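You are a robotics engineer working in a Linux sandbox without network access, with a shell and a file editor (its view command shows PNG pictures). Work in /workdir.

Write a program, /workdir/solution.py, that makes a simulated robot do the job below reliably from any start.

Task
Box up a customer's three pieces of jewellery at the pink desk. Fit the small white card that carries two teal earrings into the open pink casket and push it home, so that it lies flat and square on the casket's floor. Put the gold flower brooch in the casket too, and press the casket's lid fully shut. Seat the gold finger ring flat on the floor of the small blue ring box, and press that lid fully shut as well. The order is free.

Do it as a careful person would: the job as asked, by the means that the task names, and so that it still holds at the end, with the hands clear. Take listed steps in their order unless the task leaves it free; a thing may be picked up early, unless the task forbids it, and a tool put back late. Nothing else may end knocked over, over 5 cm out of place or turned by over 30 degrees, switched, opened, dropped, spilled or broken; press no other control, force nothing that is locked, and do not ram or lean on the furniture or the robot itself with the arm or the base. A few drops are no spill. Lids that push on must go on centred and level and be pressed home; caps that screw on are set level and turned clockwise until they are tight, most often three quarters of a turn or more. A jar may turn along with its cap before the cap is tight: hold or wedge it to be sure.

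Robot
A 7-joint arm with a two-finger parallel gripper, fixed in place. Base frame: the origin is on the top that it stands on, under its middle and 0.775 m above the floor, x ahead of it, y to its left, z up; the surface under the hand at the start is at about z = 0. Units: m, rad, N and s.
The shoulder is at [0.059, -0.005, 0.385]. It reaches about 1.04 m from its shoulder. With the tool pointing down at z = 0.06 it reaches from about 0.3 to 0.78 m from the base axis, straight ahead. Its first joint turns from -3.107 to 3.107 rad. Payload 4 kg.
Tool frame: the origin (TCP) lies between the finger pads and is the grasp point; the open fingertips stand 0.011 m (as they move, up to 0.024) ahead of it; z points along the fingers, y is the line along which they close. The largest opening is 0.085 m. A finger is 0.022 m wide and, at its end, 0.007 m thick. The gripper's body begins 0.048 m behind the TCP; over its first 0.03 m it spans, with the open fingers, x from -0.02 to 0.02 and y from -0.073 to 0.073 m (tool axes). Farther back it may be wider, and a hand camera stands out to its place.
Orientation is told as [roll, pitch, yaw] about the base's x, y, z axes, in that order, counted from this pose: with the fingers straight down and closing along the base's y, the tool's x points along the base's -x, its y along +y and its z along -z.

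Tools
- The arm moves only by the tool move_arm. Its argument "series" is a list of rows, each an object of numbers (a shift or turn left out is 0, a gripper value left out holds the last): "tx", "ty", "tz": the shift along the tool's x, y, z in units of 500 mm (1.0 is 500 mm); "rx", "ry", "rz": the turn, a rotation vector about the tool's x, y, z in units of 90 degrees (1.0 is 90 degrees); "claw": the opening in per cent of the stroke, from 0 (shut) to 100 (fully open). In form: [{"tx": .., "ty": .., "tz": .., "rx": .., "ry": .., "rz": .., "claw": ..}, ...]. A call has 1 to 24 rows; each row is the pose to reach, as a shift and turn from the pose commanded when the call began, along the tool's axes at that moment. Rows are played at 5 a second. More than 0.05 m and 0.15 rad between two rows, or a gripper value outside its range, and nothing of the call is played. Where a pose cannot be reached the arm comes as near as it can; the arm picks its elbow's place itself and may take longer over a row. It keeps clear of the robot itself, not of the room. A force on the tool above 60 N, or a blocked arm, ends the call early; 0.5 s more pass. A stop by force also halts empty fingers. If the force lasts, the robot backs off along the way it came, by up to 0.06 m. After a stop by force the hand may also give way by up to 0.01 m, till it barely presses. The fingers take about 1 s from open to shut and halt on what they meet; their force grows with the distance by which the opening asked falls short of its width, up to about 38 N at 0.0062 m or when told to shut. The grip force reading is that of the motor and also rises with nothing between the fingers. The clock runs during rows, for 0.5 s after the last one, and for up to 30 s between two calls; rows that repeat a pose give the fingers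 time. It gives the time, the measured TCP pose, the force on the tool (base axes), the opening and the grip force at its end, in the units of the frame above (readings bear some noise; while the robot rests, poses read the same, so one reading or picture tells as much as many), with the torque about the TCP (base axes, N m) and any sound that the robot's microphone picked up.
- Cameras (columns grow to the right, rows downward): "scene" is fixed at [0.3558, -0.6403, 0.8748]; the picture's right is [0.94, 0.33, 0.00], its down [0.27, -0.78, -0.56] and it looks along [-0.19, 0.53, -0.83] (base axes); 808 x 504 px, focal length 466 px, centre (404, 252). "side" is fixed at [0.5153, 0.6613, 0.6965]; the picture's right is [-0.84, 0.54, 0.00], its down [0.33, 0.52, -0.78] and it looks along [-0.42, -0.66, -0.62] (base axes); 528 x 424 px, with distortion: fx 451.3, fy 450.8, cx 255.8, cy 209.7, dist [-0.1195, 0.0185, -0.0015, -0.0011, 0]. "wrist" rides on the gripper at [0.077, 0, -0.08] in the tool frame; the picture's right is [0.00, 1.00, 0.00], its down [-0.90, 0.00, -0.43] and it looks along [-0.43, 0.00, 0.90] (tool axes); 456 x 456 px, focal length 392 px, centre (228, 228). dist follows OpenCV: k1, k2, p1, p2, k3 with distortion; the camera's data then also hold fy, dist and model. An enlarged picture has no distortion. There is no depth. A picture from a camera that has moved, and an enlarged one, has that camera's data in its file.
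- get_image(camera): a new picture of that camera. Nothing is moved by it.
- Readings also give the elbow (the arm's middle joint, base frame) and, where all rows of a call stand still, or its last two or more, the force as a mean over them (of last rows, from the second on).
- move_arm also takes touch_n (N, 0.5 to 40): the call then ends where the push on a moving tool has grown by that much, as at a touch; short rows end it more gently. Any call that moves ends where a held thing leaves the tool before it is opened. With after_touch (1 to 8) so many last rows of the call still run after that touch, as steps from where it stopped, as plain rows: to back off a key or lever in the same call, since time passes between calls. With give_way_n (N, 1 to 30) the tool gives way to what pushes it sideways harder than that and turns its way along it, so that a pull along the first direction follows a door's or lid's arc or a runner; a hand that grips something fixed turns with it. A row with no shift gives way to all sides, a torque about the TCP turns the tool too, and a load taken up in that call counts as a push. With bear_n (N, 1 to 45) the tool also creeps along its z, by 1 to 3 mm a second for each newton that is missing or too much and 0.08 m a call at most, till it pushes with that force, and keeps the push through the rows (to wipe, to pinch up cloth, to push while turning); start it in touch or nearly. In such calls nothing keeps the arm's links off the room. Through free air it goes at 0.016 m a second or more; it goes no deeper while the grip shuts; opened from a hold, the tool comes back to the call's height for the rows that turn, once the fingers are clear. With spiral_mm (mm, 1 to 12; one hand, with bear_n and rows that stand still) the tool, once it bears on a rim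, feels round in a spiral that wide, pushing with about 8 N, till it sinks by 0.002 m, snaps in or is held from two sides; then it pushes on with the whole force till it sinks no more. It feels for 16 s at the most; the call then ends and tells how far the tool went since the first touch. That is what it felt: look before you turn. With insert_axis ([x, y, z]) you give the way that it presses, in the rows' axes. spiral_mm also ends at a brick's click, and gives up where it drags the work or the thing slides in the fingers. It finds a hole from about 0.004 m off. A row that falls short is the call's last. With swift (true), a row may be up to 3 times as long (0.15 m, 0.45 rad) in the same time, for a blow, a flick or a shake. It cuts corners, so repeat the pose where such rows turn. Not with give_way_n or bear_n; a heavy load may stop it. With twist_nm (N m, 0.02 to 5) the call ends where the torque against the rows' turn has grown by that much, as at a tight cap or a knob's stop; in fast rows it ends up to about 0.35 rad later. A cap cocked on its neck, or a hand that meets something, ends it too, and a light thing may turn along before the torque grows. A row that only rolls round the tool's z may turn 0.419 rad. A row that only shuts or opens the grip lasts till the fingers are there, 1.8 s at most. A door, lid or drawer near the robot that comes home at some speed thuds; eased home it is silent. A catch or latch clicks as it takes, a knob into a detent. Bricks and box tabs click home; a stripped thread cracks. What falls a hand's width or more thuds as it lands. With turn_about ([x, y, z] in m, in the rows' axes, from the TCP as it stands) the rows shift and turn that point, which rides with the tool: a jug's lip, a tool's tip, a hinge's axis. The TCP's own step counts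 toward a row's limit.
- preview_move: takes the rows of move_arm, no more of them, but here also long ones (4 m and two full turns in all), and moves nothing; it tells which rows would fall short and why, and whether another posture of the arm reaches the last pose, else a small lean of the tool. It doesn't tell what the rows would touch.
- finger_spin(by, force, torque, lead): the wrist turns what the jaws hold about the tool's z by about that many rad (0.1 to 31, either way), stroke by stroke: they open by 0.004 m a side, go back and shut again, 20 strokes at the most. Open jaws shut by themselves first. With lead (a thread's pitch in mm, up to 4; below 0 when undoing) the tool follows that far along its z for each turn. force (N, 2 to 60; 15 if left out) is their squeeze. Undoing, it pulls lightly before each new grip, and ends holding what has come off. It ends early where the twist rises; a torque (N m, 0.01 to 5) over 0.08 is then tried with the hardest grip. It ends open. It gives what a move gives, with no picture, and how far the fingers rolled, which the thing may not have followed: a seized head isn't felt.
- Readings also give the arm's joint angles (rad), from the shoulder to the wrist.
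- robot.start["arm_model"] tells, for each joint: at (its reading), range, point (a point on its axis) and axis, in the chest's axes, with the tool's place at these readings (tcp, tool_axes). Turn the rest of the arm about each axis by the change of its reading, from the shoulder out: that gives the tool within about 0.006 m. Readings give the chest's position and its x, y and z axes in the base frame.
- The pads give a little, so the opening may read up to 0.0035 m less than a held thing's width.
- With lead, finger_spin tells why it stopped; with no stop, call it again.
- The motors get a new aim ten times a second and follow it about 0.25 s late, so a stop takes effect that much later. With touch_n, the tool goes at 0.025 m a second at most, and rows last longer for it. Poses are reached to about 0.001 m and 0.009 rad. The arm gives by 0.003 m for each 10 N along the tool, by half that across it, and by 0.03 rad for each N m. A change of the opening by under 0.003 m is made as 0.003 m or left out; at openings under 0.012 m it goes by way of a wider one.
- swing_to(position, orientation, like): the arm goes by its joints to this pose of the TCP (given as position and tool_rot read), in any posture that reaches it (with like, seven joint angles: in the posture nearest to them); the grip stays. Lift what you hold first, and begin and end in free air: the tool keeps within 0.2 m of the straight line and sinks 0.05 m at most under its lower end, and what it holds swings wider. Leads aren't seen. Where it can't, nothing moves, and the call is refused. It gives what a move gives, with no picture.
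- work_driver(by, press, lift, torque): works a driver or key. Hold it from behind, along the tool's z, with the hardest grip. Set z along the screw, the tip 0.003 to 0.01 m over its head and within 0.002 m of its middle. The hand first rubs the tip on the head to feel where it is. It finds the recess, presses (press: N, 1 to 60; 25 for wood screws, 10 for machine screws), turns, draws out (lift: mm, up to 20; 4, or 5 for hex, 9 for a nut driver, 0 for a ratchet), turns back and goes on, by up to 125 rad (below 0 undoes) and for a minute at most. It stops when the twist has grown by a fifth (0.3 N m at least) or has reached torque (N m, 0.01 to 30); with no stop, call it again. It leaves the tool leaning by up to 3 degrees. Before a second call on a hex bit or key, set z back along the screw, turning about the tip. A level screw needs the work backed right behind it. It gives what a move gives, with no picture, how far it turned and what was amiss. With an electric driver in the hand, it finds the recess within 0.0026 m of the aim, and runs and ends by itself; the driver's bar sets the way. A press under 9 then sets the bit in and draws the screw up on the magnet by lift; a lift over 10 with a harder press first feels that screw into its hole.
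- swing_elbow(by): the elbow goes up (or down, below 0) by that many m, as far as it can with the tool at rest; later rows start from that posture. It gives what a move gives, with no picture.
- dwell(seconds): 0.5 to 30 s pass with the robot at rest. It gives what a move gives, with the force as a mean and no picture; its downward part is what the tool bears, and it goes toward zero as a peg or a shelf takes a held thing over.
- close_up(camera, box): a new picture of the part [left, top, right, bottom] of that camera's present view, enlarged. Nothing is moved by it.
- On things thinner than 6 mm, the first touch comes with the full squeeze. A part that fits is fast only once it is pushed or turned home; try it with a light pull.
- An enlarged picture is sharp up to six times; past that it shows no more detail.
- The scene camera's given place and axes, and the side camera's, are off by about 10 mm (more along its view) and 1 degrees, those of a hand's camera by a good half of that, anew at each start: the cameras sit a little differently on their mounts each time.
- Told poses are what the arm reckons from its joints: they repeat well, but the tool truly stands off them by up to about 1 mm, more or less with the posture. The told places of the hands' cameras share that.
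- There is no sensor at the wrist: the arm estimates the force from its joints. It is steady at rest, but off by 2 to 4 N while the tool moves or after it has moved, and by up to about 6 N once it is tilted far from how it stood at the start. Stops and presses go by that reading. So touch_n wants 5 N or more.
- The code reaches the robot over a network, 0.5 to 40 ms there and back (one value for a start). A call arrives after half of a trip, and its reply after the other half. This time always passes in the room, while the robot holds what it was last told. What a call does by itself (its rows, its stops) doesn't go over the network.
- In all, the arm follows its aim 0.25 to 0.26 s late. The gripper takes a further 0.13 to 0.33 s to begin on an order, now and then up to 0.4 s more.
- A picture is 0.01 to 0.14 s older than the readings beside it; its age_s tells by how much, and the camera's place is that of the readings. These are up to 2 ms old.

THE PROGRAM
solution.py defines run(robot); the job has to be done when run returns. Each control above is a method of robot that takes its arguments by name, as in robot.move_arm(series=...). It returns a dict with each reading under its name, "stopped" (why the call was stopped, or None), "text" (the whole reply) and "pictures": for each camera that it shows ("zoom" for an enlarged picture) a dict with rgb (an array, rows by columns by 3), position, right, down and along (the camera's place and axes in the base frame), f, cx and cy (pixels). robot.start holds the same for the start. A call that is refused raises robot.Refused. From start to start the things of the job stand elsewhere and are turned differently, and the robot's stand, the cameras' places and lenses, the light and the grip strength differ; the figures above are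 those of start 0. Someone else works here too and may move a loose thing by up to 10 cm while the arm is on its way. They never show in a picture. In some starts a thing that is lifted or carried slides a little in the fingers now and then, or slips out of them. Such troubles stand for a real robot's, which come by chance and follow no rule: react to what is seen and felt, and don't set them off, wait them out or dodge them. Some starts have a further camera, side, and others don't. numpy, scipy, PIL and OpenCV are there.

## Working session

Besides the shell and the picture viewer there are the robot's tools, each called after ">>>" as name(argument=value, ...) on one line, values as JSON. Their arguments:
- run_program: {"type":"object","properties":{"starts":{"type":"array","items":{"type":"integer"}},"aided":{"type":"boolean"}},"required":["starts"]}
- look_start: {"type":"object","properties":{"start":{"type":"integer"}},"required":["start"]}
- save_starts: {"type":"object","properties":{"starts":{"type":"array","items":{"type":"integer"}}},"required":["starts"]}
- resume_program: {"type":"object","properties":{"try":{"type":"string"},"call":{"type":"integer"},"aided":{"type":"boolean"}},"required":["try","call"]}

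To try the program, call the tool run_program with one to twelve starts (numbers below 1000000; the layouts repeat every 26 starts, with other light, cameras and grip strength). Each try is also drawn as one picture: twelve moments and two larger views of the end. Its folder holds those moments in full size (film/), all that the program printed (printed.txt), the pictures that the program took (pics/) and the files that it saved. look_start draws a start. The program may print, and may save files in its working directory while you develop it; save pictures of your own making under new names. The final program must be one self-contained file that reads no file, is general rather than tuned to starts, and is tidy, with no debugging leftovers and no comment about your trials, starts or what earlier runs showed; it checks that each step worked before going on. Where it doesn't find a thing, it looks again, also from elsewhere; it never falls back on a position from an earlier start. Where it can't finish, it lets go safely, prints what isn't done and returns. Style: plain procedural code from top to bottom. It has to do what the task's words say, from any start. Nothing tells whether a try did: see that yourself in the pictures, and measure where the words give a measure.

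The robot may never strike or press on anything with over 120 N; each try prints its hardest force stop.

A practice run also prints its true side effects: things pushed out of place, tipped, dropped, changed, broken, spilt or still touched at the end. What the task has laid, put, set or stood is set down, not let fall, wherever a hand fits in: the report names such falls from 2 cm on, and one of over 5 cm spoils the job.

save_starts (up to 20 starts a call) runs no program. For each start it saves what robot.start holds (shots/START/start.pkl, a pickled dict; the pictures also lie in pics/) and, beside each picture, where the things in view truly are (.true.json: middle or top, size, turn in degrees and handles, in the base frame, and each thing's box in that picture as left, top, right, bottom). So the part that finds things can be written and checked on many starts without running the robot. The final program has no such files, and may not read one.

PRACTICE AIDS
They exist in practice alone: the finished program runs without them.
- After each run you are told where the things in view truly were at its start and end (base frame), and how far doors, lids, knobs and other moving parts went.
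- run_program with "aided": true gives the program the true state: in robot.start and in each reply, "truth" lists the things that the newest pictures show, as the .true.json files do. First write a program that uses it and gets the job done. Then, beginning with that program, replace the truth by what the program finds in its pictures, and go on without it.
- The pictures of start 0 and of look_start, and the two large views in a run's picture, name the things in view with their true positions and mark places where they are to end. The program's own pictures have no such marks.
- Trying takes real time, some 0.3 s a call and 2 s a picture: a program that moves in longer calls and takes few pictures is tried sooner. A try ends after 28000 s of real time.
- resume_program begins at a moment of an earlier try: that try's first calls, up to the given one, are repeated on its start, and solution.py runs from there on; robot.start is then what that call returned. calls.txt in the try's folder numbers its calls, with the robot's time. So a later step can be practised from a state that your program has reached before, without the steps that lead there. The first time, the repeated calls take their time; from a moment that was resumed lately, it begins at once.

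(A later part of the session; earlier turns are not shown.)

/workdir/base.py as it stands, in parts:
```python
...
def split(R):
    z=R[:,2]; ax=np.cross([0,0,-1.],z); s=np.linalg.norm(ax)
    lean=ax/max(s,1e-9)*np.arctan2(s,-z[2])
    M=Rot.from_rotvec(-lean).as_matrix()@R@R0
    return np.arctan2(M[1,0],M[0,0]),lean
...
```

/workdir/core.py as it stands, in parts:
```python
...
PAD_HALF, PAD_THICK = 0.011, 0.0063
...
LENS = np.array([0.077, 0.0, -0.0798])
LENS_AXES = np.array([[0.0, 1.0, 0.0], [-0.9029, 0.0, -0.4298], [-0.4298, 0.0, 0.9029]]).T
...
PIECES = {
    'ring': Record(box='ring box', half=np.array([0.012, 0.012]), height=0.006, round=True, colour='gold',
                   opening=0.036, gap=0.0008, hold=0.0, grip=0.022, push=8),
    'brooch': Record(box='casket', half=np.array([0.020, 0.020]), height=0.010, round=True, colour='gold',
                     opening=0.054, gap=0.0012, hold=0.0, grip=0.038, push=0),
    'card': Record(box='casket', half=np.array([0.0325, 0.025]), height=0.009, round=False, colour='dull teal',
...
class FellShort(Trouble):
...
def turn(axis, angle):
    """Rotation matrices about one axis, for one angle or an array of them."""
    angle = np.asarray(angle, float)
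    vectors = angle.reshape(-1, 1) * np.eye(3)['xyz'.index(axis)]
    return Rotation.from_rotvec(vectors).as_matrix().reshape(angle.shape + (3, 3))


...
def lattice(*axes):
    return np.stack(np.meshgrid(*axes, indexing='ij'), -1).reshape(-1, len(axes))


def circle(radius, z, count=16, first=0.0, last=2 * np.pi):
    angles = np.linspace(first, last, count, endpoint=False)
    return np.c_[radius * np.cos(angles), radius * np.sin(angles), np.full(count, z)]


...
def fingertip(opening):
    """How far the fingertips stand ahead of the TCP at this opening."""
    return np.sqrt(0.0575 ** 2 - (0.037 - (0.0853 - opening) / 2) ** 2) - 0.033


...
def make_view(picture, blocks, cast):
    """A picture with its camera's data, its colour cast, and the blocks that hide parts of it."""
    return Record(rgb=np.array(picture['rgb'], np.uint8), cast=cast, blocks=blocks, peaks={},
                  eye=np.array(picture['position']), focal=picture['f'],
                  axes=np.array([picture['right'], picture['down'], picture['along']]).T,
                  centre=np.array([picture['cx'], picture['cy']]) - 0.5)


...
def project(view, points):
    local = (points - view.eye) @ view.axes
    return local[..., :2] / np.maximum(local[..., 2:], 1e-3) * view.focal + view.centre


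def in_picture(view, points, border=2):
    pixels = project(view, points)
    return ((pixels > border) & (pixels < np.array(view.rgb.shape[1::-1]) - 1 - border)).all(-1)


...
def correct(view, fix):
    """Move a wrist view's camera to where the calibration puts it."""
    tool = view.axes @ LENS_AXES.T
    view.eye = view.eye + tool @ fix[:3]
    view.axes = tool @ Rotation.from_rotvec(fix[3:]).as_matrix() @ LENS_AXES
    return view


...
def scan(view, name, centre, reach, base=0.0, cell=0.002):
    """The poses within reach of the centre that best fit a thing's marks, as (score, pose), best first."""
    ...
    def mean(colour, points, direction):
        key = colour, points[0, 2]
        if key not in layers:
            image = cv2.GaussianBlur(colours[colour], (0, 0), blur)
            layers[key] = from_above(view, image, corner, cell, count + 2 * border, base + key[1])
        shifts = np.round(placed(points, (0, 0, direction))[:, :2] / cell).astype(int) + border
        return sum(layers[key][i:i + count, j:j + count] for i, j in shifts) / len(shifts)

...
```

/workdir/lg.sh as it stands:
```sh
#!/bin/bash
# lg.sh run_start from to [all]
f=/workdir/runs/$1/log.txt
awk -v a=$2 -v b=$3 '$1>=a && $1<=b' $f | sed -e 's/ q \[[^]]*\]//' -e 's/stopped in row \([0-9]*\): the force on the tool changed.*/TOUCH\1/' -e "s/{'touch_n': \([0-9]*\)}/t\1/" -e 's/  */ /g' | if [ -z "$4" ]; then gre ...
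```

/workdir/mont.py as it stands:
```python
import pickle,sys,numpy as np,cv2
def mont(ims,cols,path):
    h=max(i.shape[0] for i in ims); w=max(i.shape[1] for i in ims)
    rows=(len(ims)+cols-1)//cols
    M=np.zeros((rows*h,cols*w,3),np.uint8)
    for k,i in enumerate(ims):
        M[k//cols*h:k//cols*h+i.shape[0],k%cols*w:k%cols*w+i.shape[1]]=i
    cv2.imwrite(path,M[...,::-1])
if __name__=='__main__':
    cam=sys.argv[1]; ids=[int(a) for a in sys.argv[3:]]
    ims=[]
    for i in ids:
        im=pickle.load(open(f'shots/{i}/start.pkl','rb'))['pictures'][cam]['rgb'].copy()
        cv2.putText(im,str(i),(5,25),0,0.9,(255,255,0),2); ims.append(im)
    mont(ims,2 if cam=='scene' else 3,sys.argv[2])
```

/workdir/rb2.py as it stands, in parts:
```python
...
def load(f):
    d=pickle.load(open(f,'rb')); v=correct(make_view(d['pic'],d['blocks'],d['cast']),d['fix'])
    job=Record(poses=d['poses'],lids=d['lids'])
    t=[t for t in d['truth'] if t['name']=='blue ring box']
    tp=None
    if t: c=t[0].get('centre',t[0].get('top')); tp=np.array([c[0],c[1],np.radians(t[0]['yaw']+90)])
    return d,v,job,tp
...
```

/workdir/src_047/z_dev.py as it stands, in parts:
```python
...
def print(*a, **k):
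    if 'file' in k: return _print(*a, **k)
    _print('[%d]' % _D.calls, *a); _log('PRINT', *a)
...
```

```bash
cd /workdir && ./lg.sh 048_start406 55 135 a | cut -c1-210 | sed 's/ q \[.*\]//' 
```

```text
 55 81.8 move 24 [ 0.3293 -0.3079 0.2793] w 0.0704 F [-1.5 -0.2 -0.1] 
 56 82.8 move 2 [ 0.2767 -0.3526 0.2799] w 0.0704 F [-1.1 0.4 0.4] 
 57 83.7 move 2 [ 0.2652 -0.3586 0.2335] w 0.0704 F [-0.6 0.4 0.9] 
 59 83.7 scan card score 1.09 [ 0.2178 -0.3844 1.0472] err [-6.2 -6.4 0. ] z0.005
 59 83.7 edges card crisp 0.97 moved [0.5 1.2 0.3] err [-5.6 -5.2 0.3] z0.005
 59 83.7 >> make_room ring
 59 83.7 tightness 0.00
 59 83.7 >> pick ring
 59 83.7 choose 2.18 own 2.11 crowd [0. 0.] head -80 pitch 10 roll -0 r 0.436 az -65 tw -15
 60 83.7 preview every row is in reach
 61 87.1 move 11 [ 0.2508 -0.4128 0.22 ] w 0.0704 F [-1.3 -1. -0.2] 
 62 89.4 move 9 [ 0.2548 -0.4359 0.0902] w 0.0704 F [-1.7 1.4 0.2] 
 63 90.7 move 1 [ 0.2547 -0.4357 0.0902] w 0.0364 F [-2.1 0.2 1.5] 
 64 90.7 scan ring score 1.67 [ 0.2633 -0.4497 0. ] err [ 1.3 -7.7 -132. ] z0.003
 64 90.7 choose 2.11 own 2.11 crowd [0. 0.] head -80 pitch 10 roll -0 r 0.442 az -64 tw -16
 65 90.7 preview every row is in reach
 66 91.5 move 1 [ 0.2615 -0.4391 0.0906] w 0.0364 F [-1.3 0.7 1. ] 
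 67 91.5 scan ring score 1.68 [ 0.2633 -0.4497 0. ] err [ 1.3 -7.7 -132. ] z0.003
 68 92.2 move 1 [ 0.2614 -0.4389 0.0909] w 0.0364 F [-1.5 0.8 0.7] 
 69 95.1 move 12 t8 [ 0.2626 -0.4483 0.0319] w 0.0364 F [-1.3 0.5 0.1] 
 70 98.0 move 16 t6 [ 0.2634 -0.4499 0.0247] w 0.0364 F [-1.2 0.6 1.1] TOUCH12
 71 98.7 move 1 [ 0.2636 -0.4496 0.0266] w 0.0364 F [-0.4 0.3 0.1] 
 72 100.2 move 1 [ 0.2636 -0.4496 0.0265] w 0.0 F [-0.5 0.2 0.8] 
 73 101.5 move 1 [ 0.2636 -0.4496 0.0265] w 0.036 F [-0.4 0. 0.8] 
 73 101.5 PRINT pack: the fingers closed to 0 mm, which is not the ring
 73 101.5 >> back_off
 74 103.0 move 5 t15 [ 0.2629 -0.4494 0.0473] w 0.036 F [-0.8 0. 1. ] 
 75 105.5 move 6 t15 [ 0.2622 -0.4406 0.0957] w 0.036 F [-1.1 0.7 -0.4] 
 75 105.5 >> find ring box
 75 105.5 choose 0.01 own 0.00 crowd [0.] head -45 pitch 15 roll -0 r 0.274 az -22 tw -23
 76 106.8 move 4 [ 0.2578 -0.4191 0.2205] w 0.036 F [-1.7 0.2 1.5] 
 77 109.3 move 10 [ 0.3702 -0.1567 0.2316] w 0.036 F [0.3 0.3 0.1] 
 78 110.0 move 1 [ 0.3717 -0.1582 0.233 ] w 0.036 F [-1.5 -0.6 0.2] 
 80 110.0 scan ring box score 1.27 [ 0.4084 -0.1975 5.4978] err [ 5.4 -6.5 0. ] z0.012
 80 110.0 edges ring box crisp 0.97 moved [-0.1 0.2 -0. ] err [ 5.3 -6.3 -0. ] z0.012
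 80 110.0 edges ring box crisp 0.98 moved [-1.1 -1.7 -0. ] err [ 5.2 -6.2 -0. ] z0.012
 80 110.0 >> recover ring
 80 110.0 >> find ring
 80 110.0 choose 0.04 own 0.00 crowd [0.] head 240 pitch 15 roll -0 r 0.430 az -51 tw -69
 81 113.2 move 12 [ 0.2906 -0.4033 0.2323] w 0.036 F [-0.5 0.6 1.2] 
 82 113.9 move 1 [ 0.2905 -0.403 0.2336] w 0.036 F [-0.4 -0.1 0.1] 
 84 113.9 scan ring score 0.39 [ 0.2481 -0.4617 0. ] err [-30.9 -70.7 90. ] z0.003
 84 113.9 choose 0.12 own 0.12 crowd [0.] head 255 pitch 25 roll -0 r 0.330 az -34 tw -71
 85 115.6 move 4 [ 0.3002 -0.3093 0.22 ] w 0.036 F [-2. -2.6 0.4] 
 87 115.6 scan ring score 1.75 [ 0.2777 -0.3991 0. ] err [-1.3 -8.1 90. ] z0.003
 87 115.6 >> make_room ring
 87 115.6 tightness 0.00
 87 115.6 >> pick ring
 87 115.6 choose 2.16 own 2.15 crowd [0. 0.] head 250 pitch 10 roll -0 r 0.421 az -56 tw -54
 88 115.6 preview every row is in reach
 89 117.5 move 3 [ 0.2893 -0.3678 0.2193] w 0.036 F [-1.1 -0.5 -0.2] 
 90 119.8 move 9 [ 0.2807 -0.388 0.0905] w 0.036 F [-1.9 1.2 1.4] 
 91 119.8 scan ring score 1.77 [ 0.2765 -0.3991 0. ] err [-2.5 -8.1 90. ] z0.003
 92 120.5 move 1 [ 0.2809 -0.3891 0.0908] w 0.036 F [0.2 0. 1.3] 
 93 123.4 move 12 t8 [ 0.2768 -0.3987 0.0328] w 0.036 F [-1.7 -0.8 1. ] 
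 94 126.5 move 17 t6 [ 0.2766 -0.3981 0.0246] w 0.036 F [-3.3 0.2 -0.3] TOUCH13
 95 127.2 move 1 [ 0.2767 -0.4002 0.026 ] w 0.036 F [-2.1 -0.8 -1.2] 
 96 128.4 move 1 [ 0.2767 -0.4002 0.026 ] w 0.0 F [-1.1 -0.4 -0.1] stopped in row 1: the held thing left the tool; the commanded pose is 
 97 129.9 move 1 [ 0.2767 -0.4002 0.026 ] w 0.036 F [-2. 0.1 -0.2] 
 97 129.9 PRINT pack: the fingers closed to 0 mm, which is not the ring
 97 129.9 >> back_off
 98 131.4 move 5 t15 [ 0.2763 -0.4 0.046 ] w 0.036 F [-2.3 1.1 0.6] 
 99 133.9 move 6 t15 [ 0.2791 -0.3915 0.0952] w 0.036 F [-0.1 0.1 -0.4] 
 99 133.9 >> find ring box
 99 133.9 choose 0.03 own 0.00 crowd [0.] head -45 pitch 15 roll -0 r 0.274 az -22 tw -23
100 135.2 move 4 [ 0.2867 -0.3699 0.2204] w 0.036 F [-1.3 1. 0.2] 
101 137.8 move 10 [ 0.3703 -0.159 0.2335] w 0.036 F [-1.6 -0.4 1.3] 
103 137.8 scan ring box score 1.27 [ 0.4082 -0.1972 5.4978] err [ 5.2 -6.2 0. ] z0.012
103 137.8 edges ring box crisp 0.98 moved [ 0.1 0.1 -0.1] err [ 5.3 -6.1 -0.1] z0.012
103 137.8 edges ring box crisp 0.98 moved [ 0.1 0.1 -0.1] err [ 5.3 -6.1 -0.1] z0.012
103 137.8 >> recover ring
103 137.8 >> find ring
103 137.8 choose 0.04 own 0.00 crowd [0.] head -45 pitch 15 roll -0 r 0.328 az -68 tw 23
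104 140.1 move 8 [ 0.2378 -0.3617 0.2327] w 0.036 F [-1. 1.8 0.9] 
105 140.8 move 1 [ 0.2383 -0.3609 0.2321] w 0.036 F [ 0. -0.7 0.2] 
107 140.8 scan ring score 0.10 [ 0.2565 -0.4111 0. ] err [-30.5 -74.1 -62. ] z0.003
107 140.8 choose 0.42 own 0.41 crowd [0.] head -44 pitch 5 roll 12 r 0.466 az -77 tw 32
108 142.2 move 3 [ 0.2321 -0.4258 0.2345] w 0.036 F [-0.4 1.8 2. ] 
110 142.2 scan ring score 0.12 [ 0.2557 -0.3855 0. ] err [-31.3 -48.5 -62. ] z0.003
110 142.2 choose 0.16 own 0.13 crowd [0.] head 15 pitch 5 roll -0 r 0.403 az -61 tw 76
111 144.7 move 9 [ 0.2798 -0.3473 0.2396] w 0.036 F [-1. -0.2 0. ] 
113 144.7 scan ring score 1.76 [ 0.2936 -0.3364 0. ] err [ 6.6 0.6 -62. ] z0.003
113 144.7 >> make_room ring
113 144.7 tightness 0.00
113 144.7 >> pick ring
113 144.7 choose 2.29 own 2.28 crowd [0. 0.] head -0 pitch 10 roll -0 r 0.382 az -62 tw 62
114 144.7 preview every row is in reach
115 146.6 move 3 [ 0.2616 -0.3366 0.211 ] w 0.036 F [-1.5 2.6 0.5] 
116 148.7 move 8 [ 0.2819 -0.3363 0.0907] w 0.036 F [-1.6 0.9 -0.6] 
117 148.7 scan ring score 1.78 [ 0.294 -0.338 0. ] err [ 7. -1. -62.] z0.003
118 149.4 move 1 [ 0.2831 -0.3386 0.091 ] w 0.036 F [-0.6 0.2 0.1] 
119 152.3 move 12 t8 [ 0.293 -0.3378 0.0327] w 0.036 F [-0.2 0.1 0.5] 
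120 155.2 move 17 t6 [ 0.2935 -0.3375 0.0247] w 0.036 F [0.9 0. 1.3] TOUCH12
121 155.9 move 1 [ 0.2947 -0.3386 0.0268] w 0.036 F [-1.5 -0.4 -0.4] 
122 157.2 move 1 [ 0.2948 -0.3386 0.0267] w 0.0208 F [-1.5 -0.2 -0.4] 
123 158.5 move 4 [ 0.2889 -0.3384 0.0566] w 0.0208 F [0.9 0.2 0.4] 
123 158.5 >> place ring
123 158.5 choose 1.58 own 0.60 crowd [0. 0.15 0. ] head -45 pitch 10 roll -0 r 0.350 az -27 tw -18
124 158.5 preview every row is in reach
124 158.5 way [ 0.284 -0.338 0.087] [ 0.212 -0.286 0.087] [ 0.315 -0.241 0.087] [ 0.407 -0.195 0.087] [ 0.409 -0.198 0.069]
125 160.1 move 2 [ 0.2842 -0.3382 0.0867] w 0.0208 F [-1.1 -0.4 1.2] 
126 161.5 move 4 [ 0.2124 -0.2859 0.0865] w 0.0208 F [-0.7 0.8 1.1] 
127 164.0 move 10 [ 0.3143 -0.2403 0.0861] w 0.0208 F [-3.4 1.7 0. ] 
128 165.3 move 4 [ 0.4071 -0.1959 0.0874] w 0.0208 F [-2. 0.7 1. ] 
129 166.2 move 2 [ 0.4092 -0.1971 0.0683] w 0.0208 F [-1.1 0. 0.2] 
130 166.2 held ring offset [-0.0003 0. -0.0267] true rel [-8.3 -0.2] 0.0034
131 166.2 edges ring box crisp 0.67 moved [-0.1 -0.3 -0.3] err [ 5.3 -6.4 -0.4] z0.012
132 166.9 move 1 [ 0.4082 -0.1981 0.0697] w 0.0208 F [-1.1 0.7 0. ] 
133 168.8 move 7 t7 [ 0.4082 -0.1979 0.0448] w 0.0208 F [-1.5 0.3 -0.1] 
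134 170.8 move 12 t6 [ 0.4089 -0.1977 0.0424] w 0.0208 F [-1.2 -0.2 0.2] TOUCH7
135 171.8 dwel 0 {'seconds': 0.6} [ 0.4087 -0.1977 0.0424] w 0.0208 F [-1. -0.2 0.1] 
```

```bash
cd /workdir && grep -h " fix " runs/048_start406/log.txt runs/048_start411/log.txt; python3 - <<'E'
import glob,re,numpy as np
rows=[]
seen=set()
for f in sorted(glob.glob('runs/0[2-9]*_start*/log.txt'),reverse=True):
    s=f.split('start')[1].split('/')[0]
    t=open(f).read()
    m=re.search(r'fix \[(.*?)\]',t)
    e=re.findall(r'edges casket crisp \S+ moved \[.*?\] err \[(.*?)\]',t)
    if not m or not e or s in seen: continue
    seen.add(s)
    fix=np.array(m.group(1).split(),float)
    E=np.array([x.split() for x in e],float)
    rows.append((np.median(np.linalg.norm(E[:,:2],axis=1)),f,fix))
rows.sort(key=lambda r:-r[0])
np.set_printoptions(precision=1,suppress=True)
print(len(rows))
for r in rows[:14]: print('%.1f'%r[0],r[1],r[2]*1000)
print(np.percentile([r[0] for r in rows],[50,75,90,95]))
print(np.std([r[2] for r in rows],0)*1000, np.mean([r[2] for r in rows],0)*1000)
E
cat cal3.py | head -60
```

```text
 35  38.2   fix [-0.0048  0.0005 -0.0073 -0.0051 -0.0008  0.0081]
 35  42.7   fix [-0.0014  0.0028  0.      0.0027 -0.0006 -0.0034]
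50
9.1 runs/048_start406/log.txt [-4.8  0.5 -7.3 -5.1 -0.8  8.1]
2.4 runs/043_start20/log.txt [-5.   1.1  6.6 -3.6  0.2  0. ]
2.3 runs/046_start332/log.txt [-0.9  3.2 10.1 -2.   1.5  1.6]
2.1 runs/024_start107/log.txt [-7.3 -2.4  2.5  2.  -0.2 -4.4]
1.9 runs/048_start411/log.txt [-1.4  2.8  0.   2.7 -0.6 -3.4]
1.8 runs/041_start17/log.txt [-9.6 -4.5  5.2 -3.1 -0.7  5.6]
1.8 runs/043_start8/log.txt [ 0.9 -4.2 -3.8 -2.3 -0.3  3. ]
1.7 runs/044_start18/log.txt [-1.8  6.9 -7.6 -1.6 -0.8 -1.4]
1.6 runs/045_start325/log.txt [-2.   1.4  5.7 -5.4  0.8  7.6]
1.6 runs/044_start9/log.txt [-6.6  1.  -1.1 -2.  -0.4  4. ]
1.6 runs/023_start27/log.txt [-9.5  1.   6.7  0.8 -1.  -2.5]
1.6 runs/045_start313/log.txt [-8.2  1.1 15.1  0.5 -0.  -2.2]
1.6 runs/044_start25/log.txt [-5.9 -6.3  1.1 -3.1 -0.4  6.1]
1.5 runs/032_start129/log.txt [-2.4  1.5  9.3 -3.   0.6  1.5]
[1.2 1.5 1.8 2.2]
[4.3 3.2 6.4 3.8 0.6 5.1] [-1.5 -0.5  1.   0.1  0.1  0.1]
from cal1 import *
d='runs/007_start5'
V=[load(f) for f in sorted(glob.glob(d+'/k*.pkl'))]
def card_edges(hx,hy,z):
    P=[];N=[]
    for n,h,l in (([1,0],hx,hy),([-1,0],hx,hy),([0,1],hy,hx),([0,-1],hy,hx)):
        n=np.array(n); t=np.array([-n[1],n[0]])
        for a in np.linspace(-l+0.005,l-0.005,10): P.append([*(n*h+t*a),z]); N.append([*n,0])
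    return np.array(P),np.array(N,float)
def meas(v,b,x,rng):
    P,N=card_edges(0.025,0.0325,0.001); o=np.linspace(-rng,rng,81)
    Q=np.array([proj(v,place(P+N*k,b),x) for k in o]); g=cv2.GaussianBlur(v['rgb'].astype(np.float32),(0,0),0.8)
    im=g[...,1]-0.7*g[...,0]
    pr=map_coordinates(im,[Q[...,1],Q[...,0]],order=1,mode='nearest'); dg=pr[:-2]-pr[2:]; k=dg.argmax(0)
    w=np.clip(dg-0.5*dg.max(0),0,None)*(abs(np.arange(79)[:,None]-k)<12); oo=(w*o[1:-1,None]).sum(0)/(w.sum(0)+1e-9)
    return P,N,proj(v,place(P+N*oo[:,None],b),x)
def rs(v,o,q): return resid(v,o,q[6:9],q[:6],np.repeat([q[9],q[9],q[10],q[10]],10))
if __name__=='__main__':
    x=np.array([-0.005,-0.004,0.013,0,0,0]); b=np.array([0.226,-0.248,np.radians(-135)]); h=[0.025,0.0325]
    for rng in (0.008,0.003,0.002):
        O=[meas(v,b,x,rng) for v in V]
        f=lambda q: np.concatenate([rs(v,o,q) for v,o in zip(V,O)])/0.0005
        s=least_squares(f,np.r_[x,b,h],loss='cauchy',x_scale=0.001); x=s.x[:6]; b=s.x[6:9]; h=s.x[9:]
    print(s.x); print((np.median(s.fun.reshape(len(V),4,10),2)*0.5).round(1).T); np.save(d+'/cal.npy',x)
    for v in V:
        p,R=v['tool']; v['C']=p+R@[0.077,0,-0.0798]; v['A']=R@np.array([[0,1,0],[-0.9027,0,-0.4303],[-0.4303,0,0.9027]]).T
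    s=least_squares(f,s.x,loss='cauchy',x_scale=0.001)
    print(s.x); print((np.median(s.fun.reshape(len(V),4,10),2)*0.5).round(1).T); np.save(d+'/calT.npy',s.x[:6])
```

```bash
cd /workdir && cat > cv.py <<'E'
import sys,glob,pickle,numpy as np,cv2
from core import *
from mont import mont
np.set_printoptions(precision=1,suppress=True)
ims=[]
for r in sys.argv[1:]:
    d='runs/'+r
    fs=sorted(glob.glob(d+'/v*.pkl')); V=[]
    for f in fs:
        p=pickle.load(open(f,'rb'))
        if p['fix'].any(): fix=p['fix']; cast=p['cast']; break
        V.append(p)
    views=[make_view(p['pic'],p['blocks'],cast) for p in V]
    redness = np.max([view.rgb[..., 0] * np.exp(-view.cast[1]) - view.rgb[..., 1] for view in views], 0)
    desk = cv2.GaussianBlur(redness, (0, 0), 0.7) > 0.55 * np.median(redness)
    opening=V[-1]['opening']
    inner, tip = opening / 2, fingertip(opening)
    outline = np.vstack([
        lattice([PAD_HALF], inner + np.linspace(0.001, 0.005, 6), [tip - 0.0039]),
        lattice(np.linspace(-0.004, 0.004, 6), [inner], [tip]),
        lattice([-PAD_HALF], [inner], tip - np.linspace(0.007, 0.022, 8)),
        lattice([PAD_HALF], [inner + PAD_THICK], tip - np.linspace(0.0045, 0.0065, 2))])
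    outline = np.vstack([outline, outline * [1, -1, 1]])
    lens = Record(eye=LENS + fix[:3], axes=Rotation.from_rotvec(fix[3:]).as_matrix() @ LENS_AXES, focal=views[0].focal, centre=views[0].centre)
    px=project(lens,outline)
    print(r,fix*1000,opening,views[0].focal,cast)
    for im in (views[3].rgb, np.dstack([np.clip(redness*2,0,255).astype(np.uint8)]*3), np.dstack([desk.astype(np.uint8)*160]*3)):
        im=cv2.resize(im[228:],None,fx=3,fy=3,interpolation=cv2.INTER_CUBIC).copy()
        for x,y in px: cv2.circle(im,(int((x+.5)*3),int((y-228+.5)*3)),2,(0,255,0),-1)
        ims.append(im[130:560])
cv2.imwrite('v/a.png',np.vstack(ims)[...,::-1])
E
python3 cv.py 048_start406
```

```text
048_start406 [-4.8  0.5 -7.3 -5.1 -0.8  8.1] 0.0704 391.7 [ 0.1 -0.  -0. ]
```

View /workdir/v/a.png

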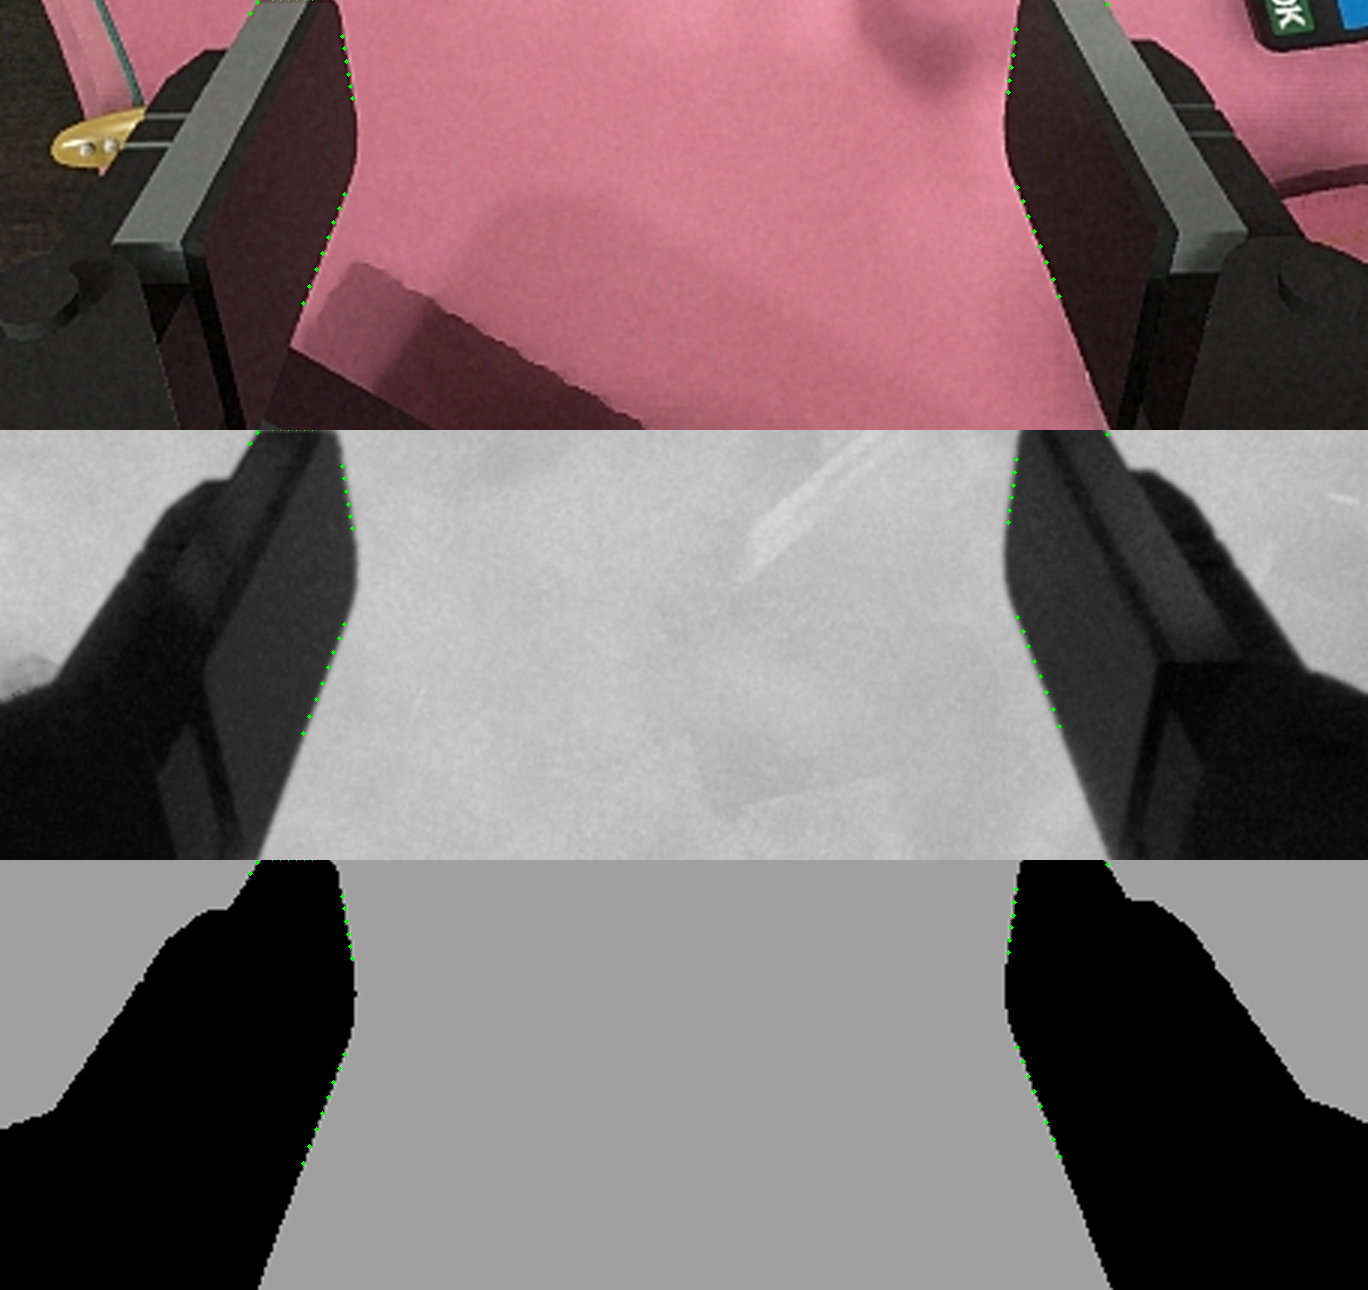

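```bash
cd /workdir && cat > cv2_.py <<'E'
import sys,glob,pickle,numpy as np,cv2
from core import *
np.set_printoptions(precision=1,suppress=True,linewidth=200)
N={'ring': 'finger ring', 'brooch': 'flower brooch', 'card': 'drop earring card', 'casket': 'pink trinket casket', 'ring box': 'blue ring box'}
def observations(d,upto=400):
    obs=[]
    for f in sorted(glob.glob(d+'/v*.pkl')):
        p=pickle.load(open(f,'rb'))
        if p['kind']!='close_up' or p['held'] or not p['truth']: continue
        v=correct(make_view(p['pic'],p['blocks'],p['cast']),p['fix'])
        for n in ('ring','brooch'):
            t=[t for t in p['truth'] if t['name']==N[n]]
            if not t: continue
            c=np.array(t[0]['centre']); base=c[2]-PIECES[n].height/2
            if not in_picture(v,c,60): continue
            s,pose=scan(v,n,c,0.015,base,0.0004)[0]
            if s<0.8: continue
            P=np.r_[pose[:2],base+0.004]
            obs.append((f[-7:-4],n,p,project(v,P),np.r_[c[:2],base+0.004]))
    return obs
def err(o,fix):
    _,n,p,px,c=o
    v=correct(make_view(p['pic'],[],0),fix)
    ray=v.axes@np.r_[(px-v.centre)/v.focal,1]
    e=v.eye+ray*(c[2]-v.eye[2])/ray[2]-c
    T=p['tool']; h=np.arctan2(T[1,0],T[0,0])
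    return (e@turn('z',h))[:2], np.linalg.norm(c-v.eye), np.degrees(np.arctan2((ray@turn('z',h))[0],-ray[2]))
if __name__=='__main__':
  for r in sys.argv[1:]:
    obs=observations('runs/'+r); fix=obs[0][2]['fix']
    s=least_squares(lambda x: np.r_[np.concatenate([err(o,x)[0] for o in obs])/0.0007,x[:3]/0.02,x[3:]/0.02],fix,x_scale=0.001,loss='soft_l1')
    print(r,fix*1000,s.x*1000)
    for o in obs: print(o[0],o[1],err(o,fix)[0]*1000,'%.3f %.0f'%err(o,fix)[1:],err(o,s.x)[0]*1000)
    pickle.dump(s.x,open('runs/'+r+'/truefix.pkl','wb'))
E
python3 cv2_.py 048_start406; sed -i 's/im\[130:560\]/im[60:460]/' cv.py; python3 cv.py 048_start406 046_start332; cat runs/048_start406/pics/008_wrist.json 2>/dev/null | head -c 900
```

```text
048_start406 [-4.8  0.5 -7.3 -5.1 -0.8  8.1] [-11.4   0.9 -12.5  -4.6   1.5  10.3]
047 ring [7.2 1.3] 0.330 1 [0.4 1.2]
053 brooch [ 5.8 -0.1] 0.330 1 [-1.  -0.3]
064 ring [ 7.7 -0.2] 0.191 -15 [-0.2 -0.2]
067 ring [ 8.1 -0.2] 0.193 -16 [ 0.1 -0.3]
087 ring [8.1 0.5] 0.329 10 [1.1 0.4]
091 ring [8.7 0.6] 0.193 -16 [0.7 0.5]
113 ring [ 6.3 -1.3] 0.331 -9 [-0.6 -1.2]
117 ring [ 6.8 -0.8] 0.192 -15 [-1.2 -1. ]
140 ring [ 8.2 -0.2] 0.200 -19 [ 0.  -0.4]
141 ring [ 8.2 -0.2] 0.200 -19 [ 0.  -0.4]
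166 brooch [ 8.  -1.9] 0.189 -29 [-0.7 -2.1]
185 brooch [9.2 1.2] 0.188 -27 [0.6 1. ]
186 brooch [9.5 1.4] 0.188 -27 [1.  1.2]
193 brooch [7.6 2.6] 0.198 -21 [-0.7  1.5]
194 brooch [7.4 2.8] 0.198 -21 [-1.   1.8]
200 brooch [8.5 1.2] 0.199 -22 [0.1 0.2]
201 brooch [9.3 0.9] 0.199 -22 [ 1.  -0.1]
234 brooch [ 8.8 -0.2] 0.202 -27 [ 0.  -1.7]
242 brooch [6.2 1.3] 0.251 1 [ 0.2 -0. ]
048_start406 [-4.8  0.5 -7.3 -5.1 -0.8  8.1] 0.0704 391.7 [ 0.1 -0.  -0. ]
046_start332 [-0.9  3.2 10.1 -2.   1.5  1.6] 0.0704 391.7 [ 0.   0.  -0.1]
{"position": [0.4497, 0.0132, 0.4054], "right": [0.0397, -0.9992, 0.0034], "down": [-0.9816, -0.0385, 0.1869], "along": [-0.1866, -0.0107, -0.9824], "f": 391.7, "cx": 228.0, "cy": 228.0, "age_s": 0.062}
```

View /workdir/v/a.png

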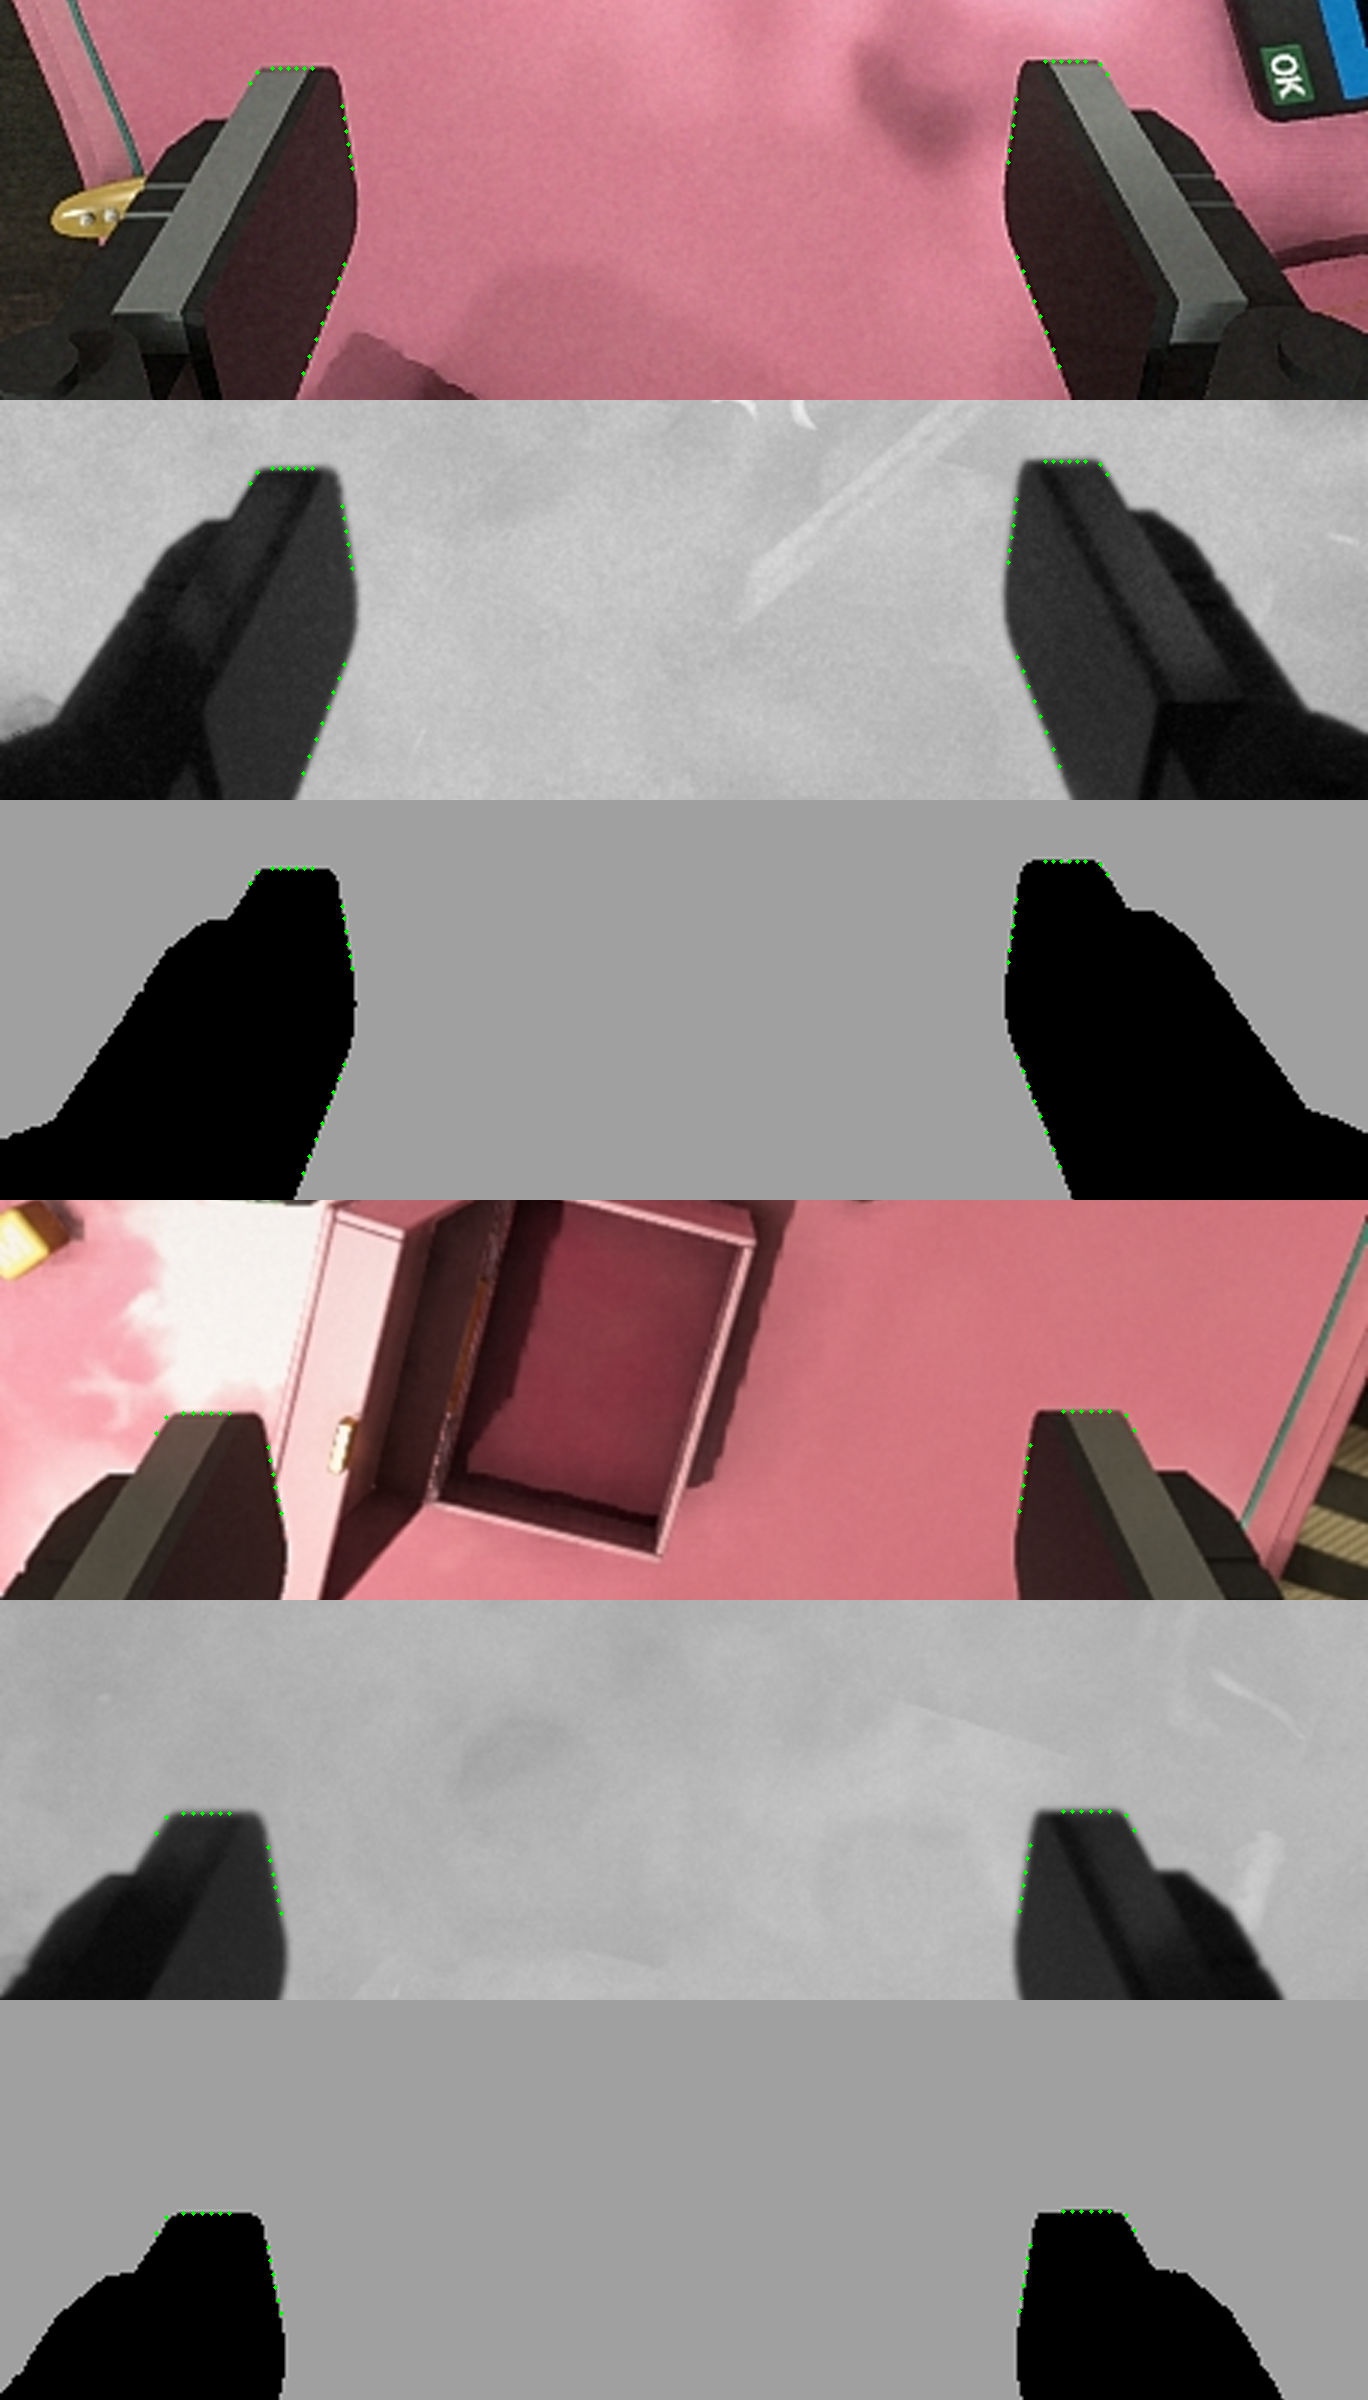

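```bash
cd /workdir && python3 - <<'E'
import glob,json,pickle,numpy as np
from core import *
np.set_printoptions(precision=2,suppress=True,linewidth=200)
seen=set();rows=[]
for d in sorted(glob.glob('runs/0[2-9]*_start*'),reverse=True):
    s=d.split('start')[1]
    fs=sorted(glob.glob(d+'/v*.pkl'))
    if s in seen or not fs: continue
    seen.add(s)
    p=pickle.load(open(fs[1],'rb'))
    v=make_view(p['pic'],[],0)
    rows.append((s,((v.eye-p['tcp'])@p['tool']-LENS)*1000,Rotation.from_matrix((p['tool'].T@v.axes)@LENS_AXES.T).as_rotvec()*1000,v.focal,v.centre,v.rgb.shape,[k for k in p['pic'] if k not in('rgb','position','right','down','along','f','cx','cy','age_s')]))
for r in rows[:12]: print(*r)
print(np.abs([r[1] for r in rows]).max(0),np.abs([r[2] for r in rows]).max(0),set(r[3] for r in rows))
E
```

```text
411 [-0.94  0.09 -0.22] [0.43 0.71 2.73] 391.7 [227.5 227.5] (456, 456, 3) []
406 [5.98 0.78 2.91] [-0.14  0.85 -1.34] 391.7 [227.5 227.5] (456, 456, 3) []
5 [-0.32  0.43  0.07] [ 0.18 -0.13  0.42] 391.7 [227.5 227.5] (456, 456, 3) []
337 [0.26 0.62 0.28] [-0.84 -1.12  1.58] 391.7 [227.5 227.5] (456, 456, 3) []
332 [ 0.27 -0.61  0.54] [ 1.27  0.17 -0.08] 391.7 [227.5 227.5] (456, 456, 3) []
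327 [-1.04  0.65 -0.32] [1.18 1.93 0.85] 391.7 [227.5 227.5] (456, 456, 3) []
318 [-0.97  0.45 -0.32] [ 3.16 -0.76  1.28] 391.7 [227.5 227.5] (456, 456, 3) []
23 [-0.63  0.77 -0.  ] [-0.44 -0.61 -0.72] 391.7 [227.5 227.5] (456, 456, 3) []
22 [0.29 0.44 0.35] [-0.24 -2.    0.04] 391.7 [227.5 227.5] (456, 456, 3) []
16 [-0.48 -1.01  0.18] [ 0.62  0.06 -0.25] 391.7 [227.5 227.5] (456, 456, 3) []
335 [0.29 0.63 0.55] [-0.57  0.86 -1.28] 391.7 [227.5 227.5] (456, 456, 3) []
334 [-0.76 -0.94 -0.19] [-2.3  -0.81  0.44] 391.7 [227.5 227.5] (456, 456, 3) []
[5.98 1.18 4.21] [3.16 2.54 2.73] {391.7}
```

>>> save_starts(starts=[406,500,501,502,503,504,505,506,507,508,509,510,511,512,513,514,515,516,517,518])

```text
shots/406: start.pkl, pics/000_scene.true.json, pics/000_wrist.true.json, pics/000_side.true.json
shots/500: start.pkl, pics/000_scene.true.json, pics/000_wrist.true.json, pics/000_side.true.json
shots/501: start.pkl, pics/000_scene.true.json, pics/000_wrist.true.json, pics/000_side.true.json
shots/502: start.pkl, pics/000_scene.true.json, pics/000_wrist.true.json, pics/000_side.true.json
shots/503: start.pkl, pics/000_scene.true.json, pics/000_wrist.true.json, pics/000_side.true.json
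shots/504: start.pkl, pics/000_scene.true.json, pics/000_wrist.true.json, pics/000_side.true.json
shots/505: start.pkl, pics/000_scene.true.json, pics/000_wrist.true.json, pics/000_side.true.json
shots/506: start.pkl, pics/000_scene.true.json, pics/000_wrist.true.json, pics/000_side.true.json
shots/507: start.pkl, pics/000_scene.true.json, pics/000_wrist.true.json, pics/000_side.true.json
shots/508: start.pkl, pics/000_scene.true.json, pics/000_wrist.true.json, pics/000_side.true.json
shots/509: start.pkl, pics/000_scene.true.json, pics/000_wrist.true.json, pics/000_side.true.json
shots/510: start.pkl, pics/000_scene.true.json, pics/000_wrist.true.json, pics/000_side.true.json
shots/511: start.pkl, pics/000_scene.true.json, pics/000_wrist.true.json, pics/000_side.true.json
shots/512: start.pkl, pics/000_scene.true.json, pics/000_wrist.true.json, pics/000_side.true.json
shots/513: start.pkl, pics/000_scene.true.json, pics/000_wrist.true.json, pics/000_side.true.json
shots/514: start.pkl, pics/000_scene.true.json, pics/000_wrist.true.json, pics/000_side.true.json
shots/515: start.pkl, pics/000_scene.true.json, pics/000_wrist.true.json, pics/000_side.true.json
shots/516: start.pkl, pics/000_scene.true.json, pics/000_wrist.true.json, pics/000_side.true.json
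shots/517: start.pkl, pics/000_scene.true.json, pics/000_wrist.true.json, pics/000_side.true.json
shots/518: start.pkl, pics/000_scene.true.json, pics/000_wrist.true.json, pics/000_side.true.json
```

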